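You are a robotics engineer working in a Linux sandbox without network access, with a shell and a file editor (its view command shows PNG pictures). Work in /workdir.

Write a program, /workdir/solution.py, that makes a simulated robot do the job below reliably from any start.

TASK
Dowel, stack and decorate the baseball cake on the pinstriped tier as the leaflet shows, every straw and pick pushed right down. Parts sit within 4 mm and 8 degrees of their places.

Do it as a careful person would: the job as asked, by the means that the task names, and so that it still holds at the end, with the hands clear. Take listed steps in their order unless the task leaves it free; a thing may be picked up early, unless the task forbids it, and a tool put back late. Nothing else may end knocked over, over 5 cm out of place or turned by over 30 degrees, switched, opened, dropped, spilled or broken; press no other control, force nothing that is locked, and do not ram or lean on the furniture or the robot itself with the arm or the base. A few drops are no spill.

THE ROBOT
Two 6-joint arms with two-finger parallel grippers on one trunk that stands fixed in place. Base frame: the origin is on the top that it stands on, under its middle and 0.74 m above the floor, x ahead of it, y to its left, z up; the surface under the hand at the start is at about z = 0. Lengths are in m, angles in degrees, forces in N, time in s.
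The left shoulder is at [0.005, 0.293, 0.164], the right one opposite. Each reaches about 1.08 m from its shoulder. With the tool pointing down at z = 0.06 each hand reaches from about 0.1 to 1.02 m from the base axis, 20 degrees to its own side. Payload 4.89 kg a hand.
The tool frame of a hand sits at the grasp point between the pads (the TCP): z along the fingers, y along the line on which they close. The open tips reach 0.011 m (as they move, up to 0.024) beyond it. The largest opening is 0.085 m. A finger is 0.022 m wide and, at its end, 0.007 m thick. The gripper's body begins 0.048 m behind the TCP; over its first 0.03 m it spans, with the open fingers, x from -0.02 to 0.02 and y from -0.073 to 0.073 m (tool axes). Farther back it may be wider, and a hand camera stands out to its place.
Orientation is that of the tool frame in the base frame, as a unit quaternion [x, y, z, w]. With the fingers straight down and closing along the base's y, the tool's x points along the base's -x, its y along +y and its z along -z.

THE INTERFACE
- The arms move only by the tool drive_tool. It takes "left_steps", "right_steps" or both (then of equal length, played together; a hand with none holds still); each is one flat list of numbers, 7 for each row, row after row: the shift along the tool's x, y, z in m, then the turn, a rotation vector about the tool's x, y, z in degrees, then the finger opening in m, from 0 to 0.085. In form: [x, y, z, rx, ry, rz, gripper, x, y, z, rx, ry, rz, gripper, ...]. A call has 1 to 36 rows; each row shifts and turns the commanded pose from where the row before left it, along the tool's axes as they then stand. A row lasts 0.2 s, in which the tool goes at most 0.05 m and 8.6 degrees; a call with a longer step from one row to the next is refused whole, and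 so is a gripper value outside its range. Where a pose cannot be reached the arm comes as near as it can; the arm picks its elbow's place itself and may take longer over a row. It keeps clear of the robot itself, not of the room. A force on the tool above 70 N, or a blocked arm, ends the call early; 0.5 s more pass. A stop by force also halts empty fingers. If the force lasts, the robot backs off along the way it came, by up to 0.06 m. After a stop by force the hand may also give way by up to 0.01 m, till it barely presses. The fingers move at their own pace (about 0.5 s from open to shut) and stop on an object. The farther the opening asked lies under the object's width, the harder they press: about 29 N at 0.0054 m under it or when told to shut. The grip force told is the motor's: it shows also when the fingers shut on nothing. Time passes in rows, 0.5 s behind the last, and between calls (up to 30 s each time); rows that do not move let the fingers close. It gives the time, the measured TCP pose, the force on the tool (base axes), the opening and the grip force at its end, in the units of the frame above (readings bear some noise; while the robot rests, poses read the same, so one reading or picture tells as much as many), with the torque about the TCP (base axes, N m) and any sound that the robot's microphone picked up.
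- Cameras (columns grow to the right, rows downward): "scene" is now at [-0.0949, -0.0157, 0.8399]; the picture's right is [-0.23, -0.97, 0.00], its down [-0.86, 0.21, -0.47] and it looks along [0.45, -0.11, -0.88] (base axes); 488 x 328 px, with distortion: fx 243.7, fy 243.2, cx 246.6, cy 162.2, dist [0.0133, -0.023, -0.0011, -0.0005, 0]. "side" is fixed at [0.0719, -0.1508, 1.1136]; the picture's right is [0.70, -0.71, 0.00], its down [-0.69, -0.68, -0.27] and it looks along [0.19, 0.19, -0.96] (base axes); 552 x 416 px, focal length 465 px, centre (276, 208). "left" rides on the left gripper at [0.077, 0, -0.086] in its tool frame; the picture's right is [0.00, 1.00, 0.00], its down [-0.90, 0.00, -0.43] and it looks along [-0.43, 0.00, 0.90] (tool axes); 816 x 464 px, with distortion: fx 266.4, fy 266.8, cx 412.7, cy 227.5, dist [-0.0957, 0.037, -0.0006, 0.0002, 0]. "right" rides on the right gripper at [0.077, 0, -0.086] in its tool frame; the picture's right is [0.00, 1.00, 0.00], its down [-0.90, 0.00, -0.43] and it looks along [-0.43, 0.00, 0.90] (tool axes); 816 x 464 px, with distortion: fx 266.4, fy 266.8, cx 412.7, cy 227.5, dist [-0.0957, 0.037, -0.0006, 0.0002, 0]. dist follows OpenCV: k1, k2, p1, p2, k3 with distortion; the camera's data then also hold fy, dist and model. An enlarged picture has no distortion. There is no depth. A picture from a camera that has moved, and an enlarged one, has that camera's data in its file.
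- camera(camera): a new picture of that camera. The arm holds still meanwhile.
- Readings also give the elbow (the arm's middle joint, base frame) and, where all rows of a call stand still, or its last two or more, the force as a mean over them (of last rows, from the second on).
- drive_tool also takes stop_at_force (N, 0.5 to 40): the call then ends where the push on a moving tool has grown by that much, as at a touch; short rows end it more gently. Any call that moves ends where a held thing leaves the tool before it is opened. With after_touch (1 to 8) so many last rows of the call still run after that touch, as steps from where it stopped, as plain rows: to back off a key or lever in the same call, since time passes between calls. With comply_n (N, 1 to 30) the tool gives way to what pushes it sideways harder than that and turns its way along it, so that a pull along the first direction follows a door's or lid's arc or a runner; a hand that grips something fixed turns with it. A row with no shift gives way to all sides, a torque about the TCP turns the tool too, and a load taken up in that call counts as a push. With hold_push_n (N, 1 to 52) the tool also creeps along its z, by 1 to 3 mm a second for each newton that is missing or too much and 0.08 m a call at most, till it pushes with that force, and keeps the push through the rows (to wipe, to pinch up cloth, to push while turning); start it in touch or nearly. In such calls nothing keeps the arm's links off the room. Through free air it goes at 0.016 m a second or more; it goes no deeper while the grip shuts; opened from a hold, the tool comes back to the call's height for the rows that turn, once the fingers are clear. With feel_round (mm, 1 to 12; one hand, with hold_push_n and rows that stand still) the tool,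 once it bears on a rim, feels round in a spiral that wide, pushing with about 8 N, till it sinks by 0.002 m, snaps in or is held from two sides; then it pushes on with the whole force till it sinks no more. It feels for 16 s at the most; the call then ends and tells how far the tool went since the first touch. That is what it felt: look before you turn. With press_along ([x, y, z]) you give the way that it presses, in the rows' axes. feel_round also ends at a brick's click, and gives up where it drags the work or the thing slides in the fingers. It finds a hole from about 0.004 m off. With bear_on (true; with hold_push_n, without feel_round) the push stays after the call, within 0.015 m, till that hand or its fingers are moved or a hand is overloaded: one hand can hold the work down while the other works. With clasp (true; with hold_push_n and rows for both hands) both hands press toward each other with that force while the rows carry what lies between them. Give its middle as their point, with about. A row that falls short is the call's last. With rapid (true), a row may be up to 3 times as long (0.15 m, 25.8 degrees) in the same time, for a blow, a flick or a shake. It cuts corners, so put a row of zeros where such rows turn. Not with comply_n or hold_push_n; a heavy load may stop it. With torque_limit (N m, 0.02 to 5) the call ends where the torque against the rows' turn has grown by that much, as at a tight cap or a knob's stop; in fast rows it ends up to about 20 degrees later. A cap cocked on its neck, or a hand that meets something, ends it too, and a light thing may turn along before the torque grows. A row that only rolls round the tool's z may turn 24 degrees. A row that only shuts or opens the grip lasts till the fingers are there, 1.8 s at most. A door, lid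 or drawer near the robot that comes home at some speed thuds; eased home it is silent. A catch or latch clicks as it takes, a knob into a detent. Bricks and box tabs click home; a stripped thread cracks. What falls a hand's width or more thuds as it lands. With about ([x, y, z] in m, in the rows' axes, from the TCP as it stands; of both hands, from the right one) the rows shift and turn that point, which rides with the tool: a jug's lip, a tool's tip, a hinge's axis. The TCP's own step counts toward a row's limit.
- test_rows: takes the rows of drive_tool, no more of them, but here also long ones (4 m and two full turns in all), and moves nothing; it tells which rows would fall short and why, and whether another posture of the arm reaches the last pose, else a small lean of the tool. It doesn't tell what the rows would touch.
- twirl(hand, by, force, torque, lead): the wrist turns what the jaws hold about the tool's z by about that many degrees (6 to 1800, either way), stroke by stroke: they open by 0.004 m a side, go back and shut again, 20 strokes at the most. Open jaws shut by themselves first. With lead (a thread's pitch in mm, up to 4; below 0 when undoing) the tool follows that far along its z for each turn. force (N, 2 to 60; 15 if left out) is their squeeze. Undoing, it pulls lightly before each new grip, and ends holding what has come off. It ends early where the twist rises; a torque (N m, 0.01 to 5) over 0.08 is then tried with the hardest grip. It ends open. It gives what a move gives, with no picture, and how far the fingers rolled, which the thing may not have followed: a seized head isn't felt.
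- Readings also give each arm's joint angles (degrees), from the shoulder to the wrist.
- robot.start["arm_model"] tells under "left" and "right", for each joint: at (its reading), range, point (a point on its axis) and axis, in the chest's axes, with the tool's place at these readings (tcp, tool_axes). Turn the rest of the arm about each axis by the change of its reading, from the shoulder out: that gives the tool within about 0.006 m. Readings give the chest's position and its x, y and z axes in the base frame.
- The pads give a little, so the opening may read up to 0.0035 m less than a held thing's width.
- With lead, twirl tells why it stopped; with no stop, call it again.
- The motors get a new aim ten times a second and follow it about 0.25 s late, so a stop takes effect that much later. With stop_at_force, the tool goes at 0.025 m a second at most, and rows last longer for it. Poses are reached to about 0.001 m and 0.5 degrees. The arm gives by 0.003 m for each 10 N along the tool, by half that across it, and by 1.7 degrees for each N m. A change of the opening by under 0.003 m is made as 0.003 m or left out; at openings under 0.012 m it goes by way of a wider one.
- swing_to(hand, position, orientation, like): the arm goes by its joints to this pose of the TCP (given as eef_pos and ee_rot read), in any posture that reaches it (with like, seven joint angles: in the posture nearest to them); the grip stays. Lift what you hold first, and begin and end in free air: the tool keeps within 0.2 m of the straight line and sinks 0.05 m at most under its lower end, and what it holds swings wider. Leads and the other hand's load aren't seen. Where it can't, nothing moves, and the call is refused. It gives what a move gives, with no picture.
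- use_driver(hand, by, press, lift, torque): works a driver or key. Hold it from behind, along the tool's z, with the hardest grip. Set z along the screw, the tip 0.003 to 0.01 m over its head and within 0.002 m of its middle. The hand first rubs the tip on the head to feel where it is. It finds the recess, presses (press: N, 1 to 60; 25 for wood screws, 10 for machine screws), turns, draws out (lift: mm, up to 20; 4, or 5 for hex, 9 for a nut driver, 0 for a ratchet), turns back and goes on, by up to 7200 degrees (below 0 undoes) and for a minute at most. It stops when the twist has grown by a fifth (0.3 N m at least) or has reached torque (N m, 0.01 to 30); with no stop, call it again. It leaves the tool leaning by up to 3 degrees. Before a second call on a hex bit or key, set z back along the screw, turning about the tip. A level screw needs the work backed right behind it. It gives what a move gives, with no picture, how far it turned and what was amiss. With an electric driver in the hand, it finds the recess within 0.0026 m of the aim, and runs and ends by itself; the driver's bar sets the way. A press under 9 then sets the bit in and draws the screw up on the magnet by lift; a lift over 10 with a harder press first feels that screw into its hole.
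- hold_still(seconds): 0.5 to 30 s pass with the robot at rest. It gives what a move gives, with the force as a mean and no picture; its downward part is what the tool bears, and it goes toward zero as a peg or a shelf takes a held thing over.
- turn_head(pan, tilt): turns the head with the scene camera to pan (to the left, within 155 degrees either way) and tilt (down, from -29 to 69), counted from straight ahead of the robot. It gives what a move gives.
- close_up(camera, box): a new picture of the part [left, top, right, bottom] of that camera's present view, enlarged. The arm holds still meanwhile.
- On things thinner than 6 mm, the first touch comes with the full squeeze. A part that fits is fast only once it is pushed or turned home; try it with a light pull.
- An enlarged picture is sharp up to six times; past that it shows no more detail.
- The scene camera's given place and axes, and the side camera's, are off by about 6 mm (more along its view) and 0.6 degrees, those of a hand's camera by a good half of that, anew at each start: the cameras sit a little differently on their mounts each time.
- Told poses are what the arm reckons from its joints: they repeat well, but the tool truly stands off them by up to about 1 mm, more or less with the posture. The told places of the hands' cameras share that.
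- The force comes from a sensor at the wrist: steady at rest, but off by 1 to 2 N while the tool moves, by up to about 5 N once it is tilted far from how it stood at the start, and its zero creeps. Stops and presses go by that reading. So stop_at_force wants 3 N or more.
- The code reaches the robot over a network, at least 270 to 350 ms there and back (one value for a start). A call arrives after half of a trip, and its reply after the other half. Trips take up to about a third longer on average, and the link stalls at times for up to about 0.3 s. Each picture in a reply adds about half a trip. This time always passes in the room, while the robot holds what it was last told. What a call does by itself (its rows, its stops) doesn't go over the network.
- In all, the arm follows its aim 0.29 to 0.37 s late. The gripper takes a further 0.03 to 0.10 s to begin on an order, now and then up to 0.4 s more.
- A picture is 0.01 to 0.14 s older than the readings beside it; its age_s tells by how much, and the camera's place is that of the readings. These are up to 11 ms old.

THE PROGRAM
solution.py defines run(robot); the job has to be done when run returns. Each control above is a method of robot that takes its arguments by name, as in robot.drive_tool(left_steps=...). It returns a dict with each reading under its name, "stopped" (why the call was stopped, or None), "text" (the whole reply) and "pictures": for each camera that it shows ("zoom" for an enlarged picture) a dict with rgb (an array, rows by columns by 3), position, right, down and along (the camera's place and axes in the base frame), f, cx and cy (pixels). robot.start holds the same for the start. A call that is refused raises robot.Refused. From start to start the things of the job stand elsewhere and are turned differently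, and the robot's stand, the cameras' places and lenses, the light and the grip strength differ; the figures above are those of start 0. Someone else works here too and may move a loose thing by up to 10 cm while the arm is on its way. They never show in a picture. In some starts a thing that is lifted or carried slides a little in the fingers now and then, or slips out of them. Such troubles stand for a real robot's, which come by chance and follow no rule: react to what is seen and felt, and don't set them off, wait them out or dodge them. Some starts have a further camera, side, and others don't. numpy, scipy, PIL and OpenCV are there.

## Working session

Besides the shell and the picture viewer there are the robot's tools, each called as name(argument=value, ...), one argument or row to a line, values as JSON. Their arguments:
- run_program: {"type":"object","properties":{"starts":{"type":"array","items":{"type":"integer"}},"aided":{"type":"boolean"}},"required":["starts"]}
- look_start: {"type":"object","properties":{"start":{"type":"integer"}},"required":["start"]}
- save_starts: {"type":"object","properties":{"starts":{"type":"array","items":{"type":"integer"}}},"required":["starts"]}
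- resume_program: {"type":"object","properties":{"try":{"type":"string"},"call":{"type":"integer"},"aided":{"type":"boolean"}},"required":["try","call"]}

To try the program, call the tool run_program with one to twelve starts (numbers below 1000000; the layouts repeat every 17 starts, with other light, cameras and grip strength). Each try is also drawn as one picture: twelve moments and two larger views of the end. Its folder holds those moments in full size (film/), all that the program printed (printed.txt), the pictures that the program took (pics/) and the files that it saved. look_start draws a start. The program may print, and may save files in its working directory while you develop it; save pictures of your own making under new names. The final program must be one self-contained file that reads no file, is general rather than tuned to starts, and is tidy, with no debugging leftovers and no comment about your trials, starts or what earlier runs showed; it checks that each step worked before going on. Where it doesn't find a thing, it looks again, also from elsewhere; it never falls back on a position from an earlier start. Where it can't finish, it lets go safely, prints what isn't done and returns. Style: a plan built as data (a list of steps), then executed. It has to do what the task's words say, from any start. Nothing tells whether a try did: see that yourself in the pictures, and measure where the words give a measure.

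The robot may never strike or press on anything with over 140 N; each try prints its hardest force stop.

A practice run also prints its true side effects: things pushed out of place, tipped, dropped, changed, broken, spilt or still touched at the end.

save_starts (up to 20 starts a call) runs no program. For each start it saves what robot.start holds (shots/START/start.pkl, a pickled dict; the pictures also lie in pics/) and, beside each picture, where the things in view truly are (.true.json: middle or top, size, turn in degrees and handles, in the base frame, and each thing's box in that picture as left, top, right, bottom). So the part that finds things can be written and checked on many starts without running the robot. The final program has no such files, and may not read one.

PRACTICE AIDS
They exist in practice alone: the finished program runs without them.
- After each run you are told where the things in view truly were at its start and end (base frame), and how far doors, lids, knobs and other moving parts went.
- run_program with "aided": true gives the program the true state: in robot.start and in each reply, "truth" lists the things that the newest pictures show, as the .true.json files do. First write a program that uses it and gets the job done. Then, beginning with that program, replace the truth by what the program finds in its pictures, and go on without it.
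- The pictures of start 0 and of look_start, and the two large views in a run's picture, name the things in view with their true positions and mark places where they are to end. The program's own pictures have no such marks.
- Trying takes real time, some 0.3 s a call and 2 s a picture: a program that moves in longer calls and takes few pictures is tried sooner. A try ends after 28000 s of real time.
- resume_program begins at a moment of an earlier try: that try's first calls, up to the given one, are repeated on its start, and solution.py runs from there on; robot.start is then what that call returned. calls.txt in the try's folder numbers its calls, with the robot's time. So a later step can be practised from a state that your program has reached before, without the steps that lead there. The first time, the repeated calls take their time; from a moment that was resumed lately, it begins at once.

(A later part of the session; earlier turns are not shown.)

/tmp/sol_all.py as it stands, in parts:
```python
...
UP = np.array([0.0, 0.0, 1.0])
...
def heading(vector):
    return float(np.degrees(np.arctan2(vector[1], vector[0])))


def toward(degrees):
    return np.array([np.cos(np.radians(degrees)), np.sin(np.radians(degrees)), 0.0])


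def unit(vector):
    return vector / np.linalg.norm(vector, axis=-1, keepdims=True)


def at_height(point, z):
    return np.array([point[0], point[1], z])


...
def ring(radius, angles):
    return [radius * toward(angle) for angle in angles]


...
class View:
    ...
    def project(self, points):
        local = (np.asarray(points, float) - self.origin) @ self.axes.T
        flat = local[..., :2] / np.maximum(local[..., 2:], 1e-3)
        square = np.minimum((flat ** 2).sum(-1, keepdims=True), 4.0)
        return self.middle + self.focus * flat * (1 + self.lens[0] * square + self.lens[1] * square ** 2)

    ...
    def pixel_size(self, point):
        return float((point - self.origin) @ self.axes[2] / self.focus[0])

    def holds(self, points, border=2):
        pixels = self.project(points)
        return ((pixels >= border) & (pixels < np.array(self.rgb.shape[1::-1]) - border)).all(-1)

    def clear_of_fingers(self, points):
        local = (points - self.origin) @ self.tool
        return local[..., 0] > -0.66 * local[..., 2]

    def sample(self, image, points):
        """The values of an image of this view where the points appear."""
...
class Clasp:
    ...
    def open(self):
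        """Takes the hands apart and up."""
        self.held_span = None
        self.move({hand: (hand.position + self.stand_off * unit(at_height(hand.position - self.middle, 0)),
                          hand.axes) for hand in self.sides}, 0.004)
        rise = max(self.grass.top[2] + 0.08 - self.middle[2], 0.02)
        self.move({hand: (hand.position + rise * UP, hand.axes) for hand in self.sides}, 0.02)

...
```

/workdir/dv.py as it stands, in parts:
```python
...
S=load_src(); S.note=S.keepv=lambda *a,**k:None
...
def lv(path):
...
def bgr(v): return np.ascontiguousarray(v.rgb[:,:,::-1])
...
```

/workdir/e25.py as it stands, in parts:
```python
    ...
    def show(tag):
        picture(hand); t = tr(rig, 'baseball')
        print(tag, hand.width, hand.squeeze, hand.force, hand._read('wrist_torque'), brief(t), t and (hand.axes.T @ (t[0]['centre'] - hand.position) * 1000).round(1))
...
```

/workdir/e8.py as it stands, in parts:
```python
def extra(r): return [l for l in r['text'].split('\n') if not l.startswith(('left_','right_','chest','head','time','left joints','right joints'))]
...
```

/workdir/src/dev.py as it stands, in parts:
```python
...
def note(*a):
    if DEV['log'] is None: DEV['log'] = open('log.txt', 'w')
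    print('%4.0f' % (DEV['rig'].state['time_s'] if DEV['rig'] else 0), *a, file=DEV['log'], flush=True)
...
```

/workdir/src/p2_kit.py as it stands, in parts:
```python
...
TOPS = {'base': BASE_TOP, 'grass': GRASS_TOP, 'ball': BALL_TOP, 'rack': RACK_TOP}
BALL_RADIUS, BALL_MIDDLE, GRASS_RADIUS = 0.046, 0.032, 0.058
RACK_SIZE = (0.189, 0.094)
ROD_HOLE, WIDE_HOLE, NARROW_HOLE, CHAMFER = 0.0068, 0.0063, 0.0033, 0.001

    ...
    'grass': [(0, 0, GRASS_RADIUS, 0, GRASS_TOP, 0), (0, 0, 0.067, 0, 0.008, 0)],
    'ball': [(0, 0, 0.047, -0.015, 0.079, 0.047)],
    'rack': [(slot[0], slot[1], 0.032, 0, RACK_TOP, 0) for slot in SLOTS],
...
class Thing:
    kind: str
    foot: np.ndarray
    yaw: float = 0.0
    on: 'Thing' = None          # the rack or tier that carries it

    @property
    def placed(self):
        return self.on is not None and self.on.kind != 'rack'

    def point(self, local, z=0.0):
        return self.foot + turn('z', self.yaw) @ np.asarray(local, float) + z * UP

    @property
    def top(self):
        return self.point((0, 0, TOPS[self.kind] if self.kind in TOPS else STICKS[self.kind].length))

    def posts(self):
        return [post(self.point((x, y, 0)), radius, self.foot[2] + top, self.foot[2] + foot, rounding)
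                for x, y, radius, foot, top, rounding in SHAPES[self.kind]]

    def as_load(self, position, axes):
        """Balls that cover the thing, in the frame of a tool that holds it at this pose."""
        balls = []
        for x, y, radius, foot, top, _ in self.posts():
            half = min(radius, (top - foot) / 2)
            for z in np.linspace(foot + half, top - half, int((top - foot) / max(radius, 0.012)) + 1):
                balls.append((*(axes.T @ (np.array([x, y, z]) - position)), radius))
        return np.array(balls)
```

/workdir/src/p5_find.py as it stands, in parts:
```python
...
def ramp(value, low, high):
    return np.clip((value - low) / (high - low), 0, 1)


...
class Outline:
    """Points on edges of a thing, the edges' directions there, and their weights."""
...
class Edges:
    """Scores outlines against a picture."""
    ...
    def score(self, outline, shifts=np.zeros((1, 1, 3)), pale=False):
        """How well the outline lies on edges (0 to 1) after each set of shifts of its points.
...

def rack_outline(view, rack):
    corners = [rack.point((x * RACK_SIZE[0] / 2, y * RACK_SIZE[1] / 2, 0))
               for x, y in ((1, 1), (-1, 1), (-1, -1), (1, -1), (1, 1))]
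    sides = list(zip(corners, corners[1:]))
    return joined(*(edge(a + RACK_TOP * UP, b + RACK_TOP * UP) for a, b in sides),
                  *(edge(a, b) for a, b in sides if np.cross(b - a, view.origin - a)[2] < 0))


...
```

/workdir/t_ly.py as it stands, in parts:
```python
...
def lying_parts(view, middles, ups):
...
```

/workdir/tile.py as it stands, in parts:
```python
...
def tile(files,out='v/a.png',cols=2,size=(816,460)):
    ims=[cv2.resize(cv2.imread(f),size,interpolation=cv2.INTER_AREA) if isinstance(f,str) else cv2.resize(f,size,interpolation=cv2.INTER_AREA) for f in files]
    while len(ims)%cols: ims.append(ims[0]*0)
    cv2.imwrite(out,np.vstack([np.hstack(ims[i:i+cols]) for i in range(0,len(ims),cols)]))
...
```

View /workdir/v/a.png

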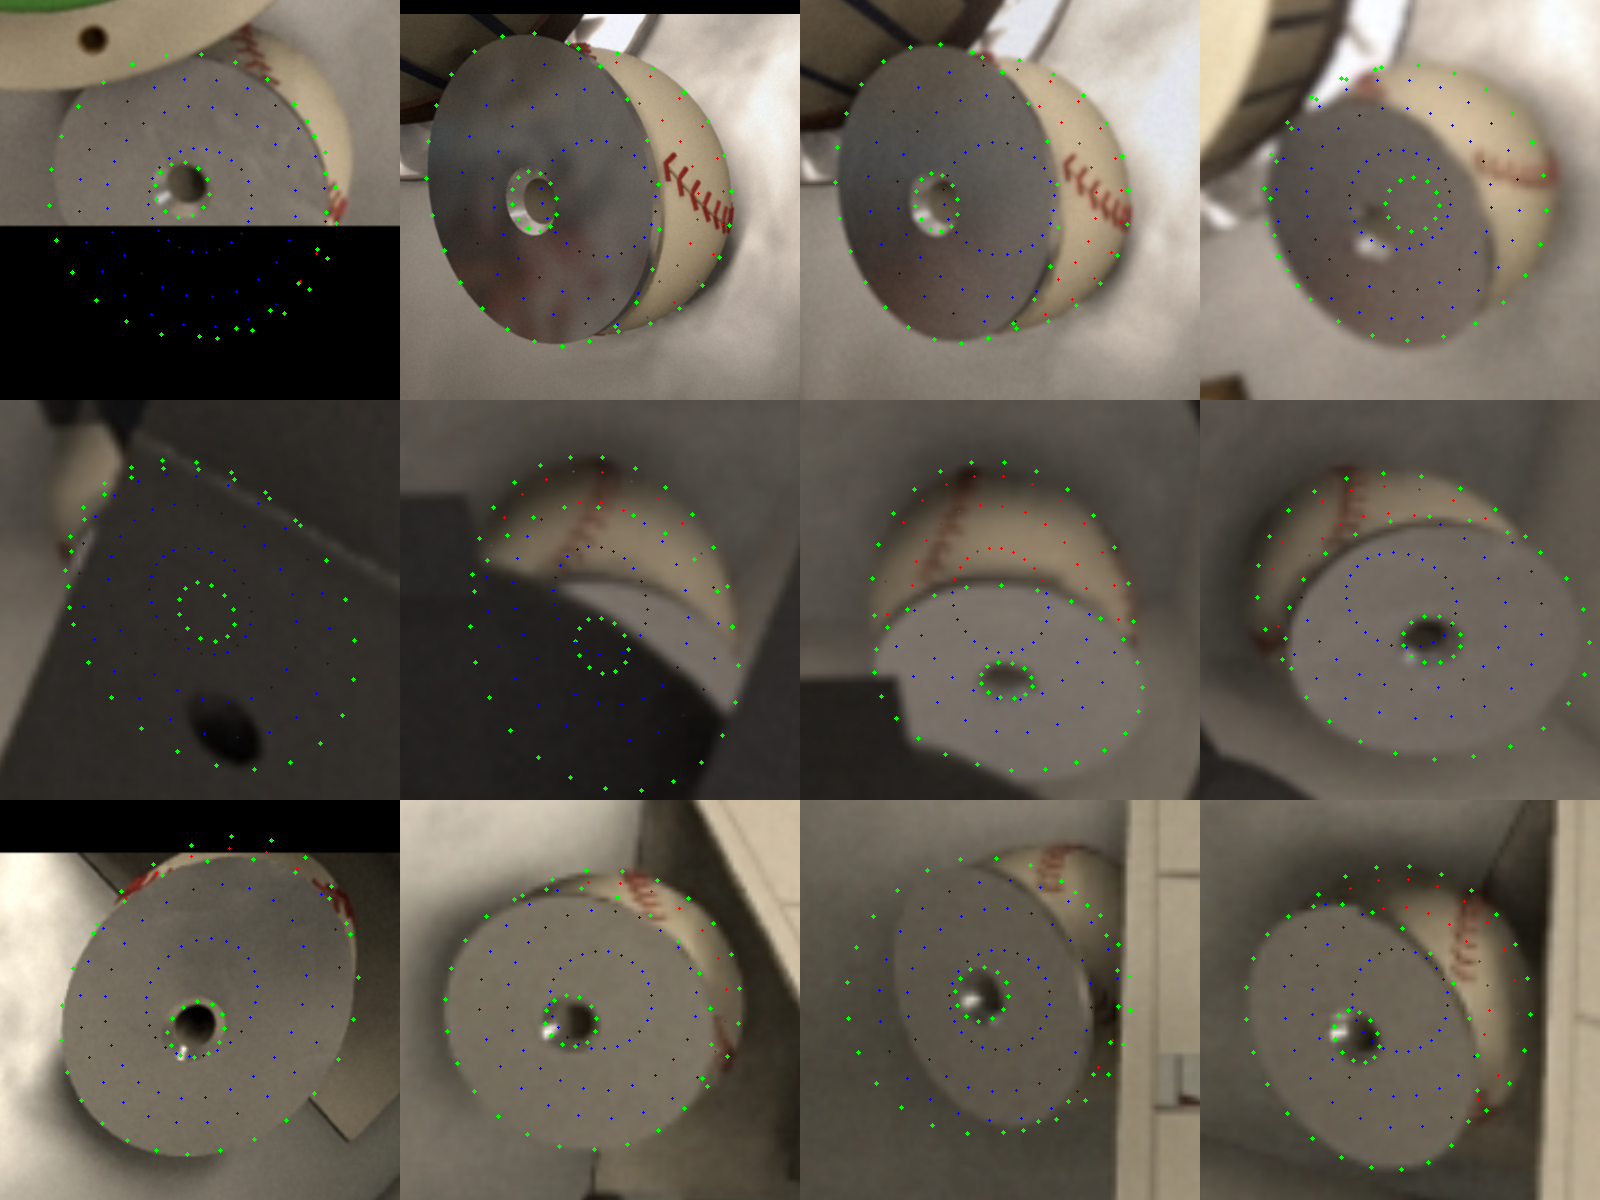

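```bash
cd /workdir; cat > t_ly3.py <<'E'
from t_ly import *
for f,c,tilt,az in (('runs/057_start81/134_examine_ball.pkl',(0.393,-0.17),156,27),('runs/057_start81/136_relocate.pkl',(0.393,-0.17),156,27),('runs/053_start67/138_relocate.pkl',(0.612,-0.13),141,89),('runs/057_start65/137_relocate.pkl',(0.655,-0.579),168,11)):
    v=lv(f); u=np.sin(np.radians(tilt))*toward(az)+np.cos(np.radians(tilt))*UP; m=np.array([[*c,0.0455]])
    o,skin,bare=lying_parts(v,m,u[None]); T=v.sample(v.tones,skin[0])
    print(f,bare.sum(),'skin',np.percentile(T[bare[0]],[20,50,80],axis=0).T.round(2).tolist(),'board',np.percentile(T[~bare[0]],[20,50,80],axis=0).T.round(2).tolist(),'around',np.median(v.sample(v.tones,m[0]+np.array(ring(0.075,range(0,360,10)))),0))
# upright balls
for d in sorted(glob.glob('runs/057_start*')):
    f=sorted(glob.glob(d+'/*examine_ball.pkl'))[0]; v=lv(f); t=[x for x in v.extra['truth'] if 'baseball' in x['name']]
    if not t: continue
    m=np.array([[*t[0]['centre'][:2],0.032]]); o,skin,bare=lying_parts(v,m,UP[None]); T=v.sample(v.tones,skin[0])
    print(d,np.percentile(T,[10,50,90],axis=0).T.round(2).tolist(),'around',np.median(v.sample(v.tones,m[0]+np.array(ring(0.06,range(0,360,10)))),0))
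E
python3 t_ly3.py
```

```text
runs/057_start81/134_examine_ball.pkl 21 skin [[-0.26, 0.08, 0.17], [0.11, 0.13, 0.15], [0.02, 0.02, 0.03]] board [[-0.63, -0.46, -0.33], [-0.06, -0.01, 0.12], [-0.06, -0.02, -0.01]] around [-0.022 -0.027 -0.018]
runs/057_start81/136_relocate.pkl 25 skin [[-0.08, 0.13, 0.27], [0.1, 0.12, 0.13], [-0.01, 0.02, 0.02]] board [[-0.38, -0.28, -0.21], [-0.02, 0.02, 0.06], [-0.04, -0.03, -0.02]] around [ 0.101 -0.034 -0.018]
runs/053_start67/138_relocate.pkl 22 skin [[-0.73, -0.54, -0.12], [0.13, 0.14, 0.15], [0.01, 0.02, 0.03]] board [[-0.29, -0.27, -0.24], [0.03, 0.03, 0.04], [-0.01, -0.0, 0.0]] around [-0.411  0.01  -0.002]
runs/057_start65/137_relocate.pkl 36 skin [[-0.49, -0.21, -0.03], [0.13, 0.16, 0.18], [0.02, 0.03, 0.03]] board [[-0.09, -0.05, -0.05], [0.02, 0.02, 0.02], [-0.01, -0.0, -0.0]] around [-0.376  0.025  0.004]
runs/057_start57 [[-0.57, -0.22, -0.03], [0.12, 0.14, 0.18], [0.01, 0.03, 0.04]] around [-0.195 -0.01  -0.007]
runs/057_start58 [[-0.46, -0.13, 0.04], [0.11, 0.14, 0.17], [0.02, 0.03, 0.03]] around [-0.148 -0.006 -0.009]
runs/057_start63 [[-0.4, -0.01, 0.1], [0.12, 0.14, 0.28], [-0.05, 0.03, 0.04]] around [-0.401  0.004  0.004]
runs/057_start65 [[-0.6, -0.01, 0.19], [0.14, 0.17, 0.23], [-0.01, 0.03, 0.04]] around [ 0.075  0.007 -0.007]
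runs/057_start67 [[-0.38, -0.2, -0.05], [0.13, 0.15, 0.25], [-0.03, 0.03, 0.03]] around [-0.129 -0.018 -0.01 ]
runs/057_start68 [[-0.59, -0.22, -0.09], [0.11, 0.14, 0.17], [0.01, 0.03, 0.03]] around [-0.219 -0.005 -0.01 ]
runs/057_start71 [[-0.48, -0.01, 0.17], [0.12, 0.15, 0.19], [0.0, 0.03, 0.03]] around [-0.082 -0.005 -0.01 ]
runs/057_start72 [[-0.27, -0.06, 0.07], [0.12, 0.15, 0.18], [0.0, 0.03, 0.03]] around [-0.017 -0.004 -0.009]
runs/057_start73 [[-0.4, -0.08, 0.11], [0.11, 0.13, 0.21], [-0.02, 0.02, 0.03]] around [ 0.077 -0.017 -0.01 ]
runs/057_start77 [[-0.35, 0.05, 0.16], [0.12, 0.14, 0.18], [0.01, 0.03, 0.04]] around [ 0.027 -0.016 -0.011]
runs/057_start81 [[-0.36, 0.1, 0.24], [0.09, 0.12, 0.16], [0.01, 0.02, 0.03]] around [-0.064 -0.026 -0.018]
runs/057_start83 [[-0.46, -0.15, 0.09], [0.11, 0.13, 0.2], [0.0, 0.02, 0.03]] around [-0.144 -0.001 -0.011]
```

```bash
cd /workdir; python3 - <<'E'
p='src/p2_kit.py'; s=open(p).read()
s=s.replace("""BALL_RADIUS, BALL_MIDDLE, GRASS_RADIUS = 0.046, 0.032, 0.058
""","""BALL_RADIUS, BALL_MIDDLE, GRASS_RADIUS = 0.046, 0.032, 0.058
PLATE_RADIUS, LYING_MIDDLE = 0.045, 0.0455      # the ball's board; its middle's height when it has toppled
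""")
s=s.replace("""    on: 'Thing' = None          # the rack or tier that carries it
""","""    on: 'Thing' = None          # the rack or tier that carries it
    toppled: np.ndarray = None  # where a lying ball's top points
""")
s=s.replace("""    'ball': [(0, 0, 0.047, -0.015, 0.079, 0.047)],""","""    'ball': [(0, 0, 0.047, -0.015, 0.079, 0.047)],""")
open(p,'w').write(s)
p='src/p5_find.py'; s=open(p).read()
s=s.replace('''def rack_outline(view, rack):''','''def icing(view):
    """Which pixels have the ball's colour."""
    _, warm, green = np.moveaxis(view.tones, -1, 0)
    return np.float32(ramp(warm, 0.04, 0.1) * ramp(warm, 0.45, 0.3) * ramp(green, 0.15, 0.08))


def spokes_about(axes, count):
    """Unit vectors evenly round each axis, and the directions in which they go round."""
    first = unit(np.cross(axes, (0.6, 0.8, 0.001)))
    angles = np.linspace(0, 2 * np.pi, count, endpoint=False)[:, None]
    spokes = np.cos(angles) * first + np.sin(angles) * np.cross(axes, first)
    return spokes, np.cross(axes, spokes)


def lying_looks(view, middles, tops):
    """For balls with these middles and axes: the outline, points on the icing, and which of those show."""
    middles, tops = middles[:, None], tops[:, None]
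    sight, plate = unit(middles - view.origin), middles - BALL_MIDDLE * tops
    depth = ((plate - view.origin) * tops).sum(-1)

    def bare(points):
        rays = points - view.origin
        crossing = view.origin + rays * (depth / (rays * tops).sum(-1))[..., None]
        covered = (depth > 0) & (np.linalg.norm(crossing - plate, axis=-1) < PLATE_RADIUS)
        return ~covered & (((points - plate) * tops).sum(-1) > 0.003)

    spokes, rounds = spokes_about(sight, 24)
    grazing = np.arccos(BALL_RADIUS / np.linalg.norm(middles[0] - view.origin))
    limb, *skin = (middles + BALL_RADIUS * (np.sin(angle) * spokes - np.cos(angle) * sight)
                   for angle in (grazing, 0.4, 0.75, 1.05))
    spokes, plate_rounds = spokes_about(tops, 24)
    rim, bore = plate + PLATE_RADIUS * spokes, plate + 0.0088 * spokes[:, ::2]
    rays, openness = unit(rim - view.origin), abs((sight * tops).sum(-1))
    shown = ((depth > 0) | (((rim - middles) * rays).sum(-1) < 0)
             | (np.linalg.norm(np.cross(rim - middles, rays), axis=-1) > BALL_RADIUS))
    parts = [(limb, rounds, bare(limb)), (rim, plate_rounds, shown * np.maximum(openness, 0.4)),
             (bore, plate_rounds[:, ::2], (depth > 0) * openness * np.ones(12))]
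    skin = np.concatenate(skin, 1)
    return Outline(*(np.concatenate(part, 1) for part in zip(*parts))), skin, bare(skin)


def fit_lying_ball(view, feet):
    """The toppled ball that fits the picture best near one of these places, as (score, thing)."""
    chance, pale = np.random.default_rng(0), icing(view)
    middles = feet + LYING_MIDDLE * UP
    tops = np.zeros_like(middles)
    for count, spread, blur in ((12000, 0.3, 0.004), (5000, 0.2, 0.003), (2500, 0.1, 0.002),
                                (1000, 0.05, 0.001), (1000, 0.02, 0.001)):
        parents = chance.integers(len(middles), size=count)
        middles = middles[parents] + chance.normal(size=(count, 3)) * spread * [0.02, 0.02, 0]
        tops = unit(tops[parents] + chance.normal(size=(count, 3)) * spread)
        outline, skin, bare = lying_looks(view, middles, tops)
        edges = Edges(view, middles[0], blur).score(outline) * outline.weights.sum(1) / 40
        colour = ((view.sample(pale, skin) - 0.5 * bare) * (2 * bare - 1) * view.holds(skin)).mean(1)
        scores = (edges + colour) * (tops[:, 2] < 0.25)
        best = np.argsort(-scores)[:count // 60]
        middles, tops = middles[best], tops[best]
    note('lying', round(edges[best[0]], 2), round(colour[best[0]], 2), middles[0], tops[0])  # dev
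    return scores[best[0]], Thing('ball', at_height(middles[0], 0), toppled=tops[0])


def rack_outline(view, rack):''')
open(p,'w').write(s)
E
cat > t_ly.py <<'E'
from dv import *
from sol import *
import time
def draw(v,m,u,n=400):
    p0=v.project(m); h=0.075/v.pixel_size(m); k=n/2/h; M=np.float32([[k,0,n/2-p0[0]*k],[0,k,n/2-p0[1]*k]]); im=cv2.warpAffine(bgr(v),M,(n,n)); o,skin,bare=lying_looks(v,m[None],u[None])
    for p,w in zip(v.project(o.points[0]),o.weights[0]):
        if w: cv2.circle(im,tuple(int(x) for x in (p-p0)*k+n/2),2,(0,255,0),-1)
    return im
def around(c,r=0.03): return at_height(c,0)+np.array([(x,y,0) for x in np.arange(-r,r+.001,0.01) for y in np.arange(-r,r+.001,0.01)])
if __name__=='__main__':
    ims=[]; S.note=lambda *a: print('  ',*a[1:3],end=' ')
    for d,pos in (('057_start81',(0.396,-0.17)),('057_start65',(0.659,-0.585)),('053_start67',(0.616,-0.124))):
        k=0
        for f in sorted(glob.glob('runs/%s/*.pkl'%d))[-30:-16]:
            v=lv(f); c=np.array([*pos,0.045])
            if not v.holds(c,30) or not v.clear_of_fingers(c) or k>=5: continue
            k+=1; t0=time.time(); sc,b=fit_lying_ball(v,around(c+[0.01,-0.01,0])); u=b.toppled
            print(f,b.foot,np.degrees(np.arccos(u[2])).round(),round(heading(u)),round(sc,2),'%.1fs'%(time.time()-t0))
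            ims.append(draw(v,b.foot+LYING_MIDDLE*UP,u,320))
    tile(ims,cols=5,size=(320,320))
E
python3 t_ly.py
```

```text
   0.6 -0.02 runs/057_start81/134_examine_ball.pkl [ 0.393 -0.17   0.   ] 155.0 28 0.57 2.1s
   0.49 0.05 runs/057_start81/135_relocate.pkl [ 0.393 -0.169  0.   ] 155.0 29 0.54 1.8s
   0.27 0.1 runs/057_start81/136_relocate.pkl [ 0.394 -0.169  0.   ] 153.0 21 0.37 1.8s
   0.36 0.11 runs/057_start81/137_relocate.pkl [ 0.392 -0.167  0.   ] 156.0 29 0.48 1.8s
   0.29 0.06 runs/057_start81/138_relocate.pkl [ 0.39  -0.169  0.   ] 154.0 30 0.35 2.1s
   0.45 0.02 runs/053_start67/135_relocate.pkl [ 0.614 -0.128  0.   ] 139.0 92 0.47 2.1s
   0.44 0.08 runs/053_start67/136_relocate.pkl [ 0.611 -0.13   0.   ] 141.0 94 0.52 2.1s
   0.21 0.09 runs/053_start67/137_relocate.pkl [ 0.615 -0.149  0.   ] 166.0 79 0.29 2.0s
   0.42 0.01 runs/053_start67/142_relocate.pkl [ 0.614 -0.128  0.   ] 137.0 87 0.43 2.0s
   0.4 0.1 runs/053_start67/143_relocate.pkl [ 0.611 -0.13   0.   ] 141.0 95 0.49 2.1s
```

View /workdir/v/a.png

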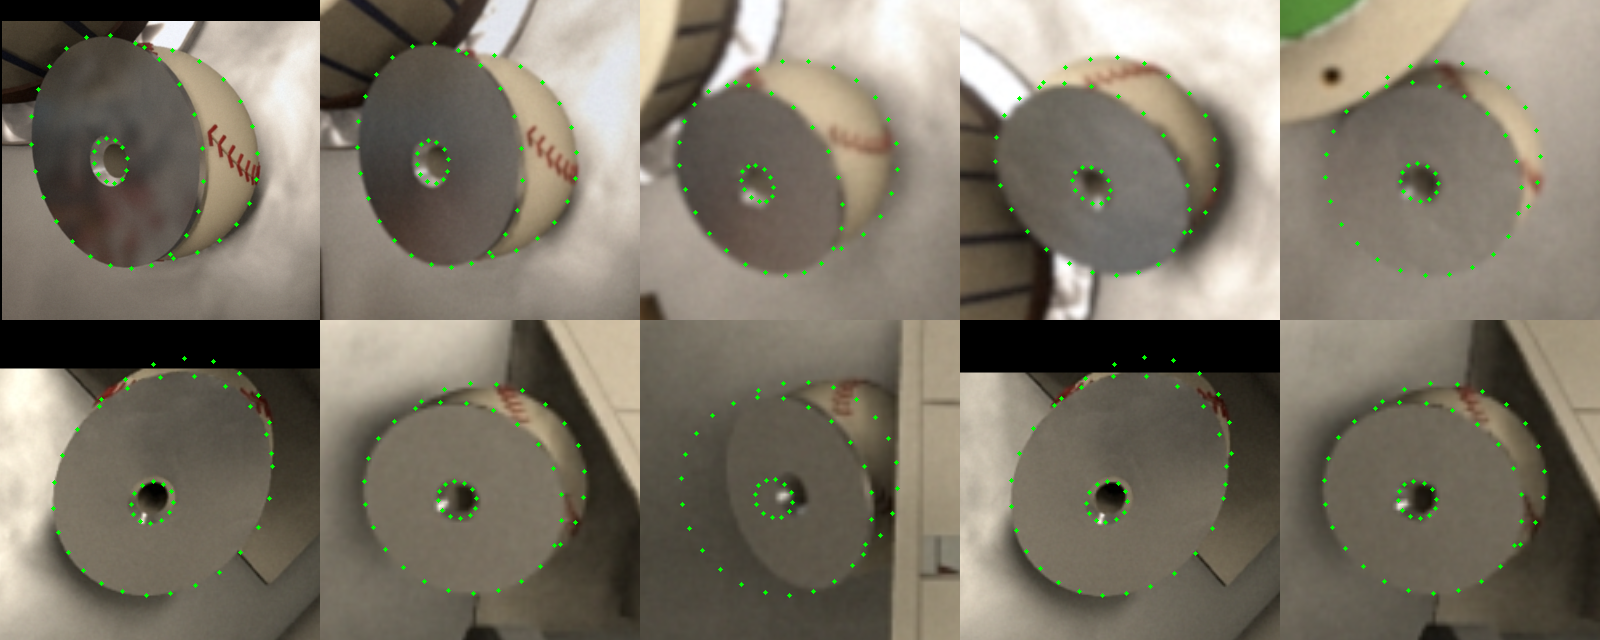

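```bash
cd /workdir; wc -l src/*.py; cat mk.sh mkw.sh res.sh; cat src/dev.py
```

```text
    26 src/dev.py
   319 src/p1_arm.py
   107 src/p2_kit.py
   376 src/p3_motion.py
   137 src/p4_view.py
   499 src/p5_find.py
   226 src/p6_survey.py
   283 src/p7_sticks.py
   325 src/p8_grass.py
   149 src/p9_ball.py
    77 src/p9m_room.py
   108 src/p9z_plan.py
    16 src/truths.py
  2648 total
#!/bin/sh
cd /workdir; cat src/p[0-9]*.py src/dev.py "$@" > solution.py
#!/bin/sh
# mkw.sh WORLDFILE exp.py
cd /workdir; python3 -c "
import pickle,sys,numpy as np
w=pickle.load(open('$1','rb'))
for p in w['lenses'].values(): p['rgb']=np.array(p['rgb'].shape) if p['rgb'].ndim>1 else p['rgb']
print('WORLD =',repr(pickle.dumps(w)))" > /tmp/w.py; shift; ./mk.sh /tmp/w.py "$@"
#!/bin/sh
# res.sh RUN STEPNAME : build a solution that goes on after that step
cd /workdir; n=$(echo "$2" | tr ' ' '_'); w=runs/$1/w_$n.world; [ -f $w ] || w=runs/$1/w.world
cat > /tmp/r.py <<F
def _resume(rig, steps):
    load_world(rig, pickle.loads(WORLD)); return steps[[s.name for s in steps].index('$2') + 1:]
DEV['resume'] = _resume
_Rig = Rig
def Rig(robot):
    robot.start.setdefault('pictures', {}); return _Rig(robot)
F
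./mkw.sh $w /tmp/r.py; python3 -c "
import pickle,solution; w=pickle.load(open('$w','rb')); t=w.get('time')
if t: print([l for l in open('runs/$1/calls.txt') if float(l.split()[1])<=t+0.05][-1])"


import pickle, time
np.set_printoptions(precision=4, suppress=True, linewidth=170, legacy='1.25')
DEV = dict(n=0, rig=None, log=None)
def note(*a):
    if DEV['log'] is None: DEV['log'] = open('log.txt', 'w')
    print('%4.0f' % (DEV['rig'].state['time_s'] if DEV['rig'] else 0), *a, file=DEV['log'], flush=True)
def tr(rig, *names):
    t = rig.state.get('truth') or []
    t = t['things'] if isinstance(t, dict) else t
    return [x for x in t if any(n in x['name'] for n in names)]
def brief(ts): return ' '.join('%s%s y%s t%s z%s' % (t['name'][:4], t['centre'], t['yaw'], t['tilt'], t['foot_top_z']) for t in ts)
def keepv(view, name, **more):
    d = {k: x for k, x in view.__dict__.items() if k not in ('tones', '_logs')}; d['rgb'] = cv2.imencode('.png', view.rgb[:, :, ::-1])[1]
    DEV['n'] += 1
    pickle.dump(dict(view=d, truth=DEV['rig'] and DEV['rig'].state.get('truth'), **more), open('%03d_%s.pkl' % (DEV['n'], name.replace(' ', '_')), 'wb'))
def save_world(rig, name):
    ts = rig.things
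    pickle.dump(dict(things=[(t.kind, t.foot, t.yaw, ts.index(t.on) if t.on else None) for t in ts], room=astuple(rig.room), lenses={k: dict(p, rgb=np.array(p['rgb'].shape)) for k, p in rig.lenses.items() if k in ('left', 'right')},
                     hands=[(h.mount, h.grey, h.opening) for h in rig.hands], time=rig.state['time_s']), open(name + '.world', 'wb'))
def load_world(rig, w):
    rig.things = [Thing(k, np.array(f), y) for k, f, y, _ in w['things']]
    for t, x in zip(rig.things, w['things']): t.on = None if x[3] is None else rig.things[x[3]]
    rig.room = Room(*(np.delete(w['room'], 1) if len(w['room']) == 5 else w['room'])); rig.lenses = {k: dict(p, rgb=np.zeros(p['rgb'], np.uint8) if p['rgb'].ndim == 1 else p['rgb']) for k, p in w['lenses'].items()}
    for h, x in zip(rig.hands, w['hands']): h.mount, h.grey, h.opening = x
```

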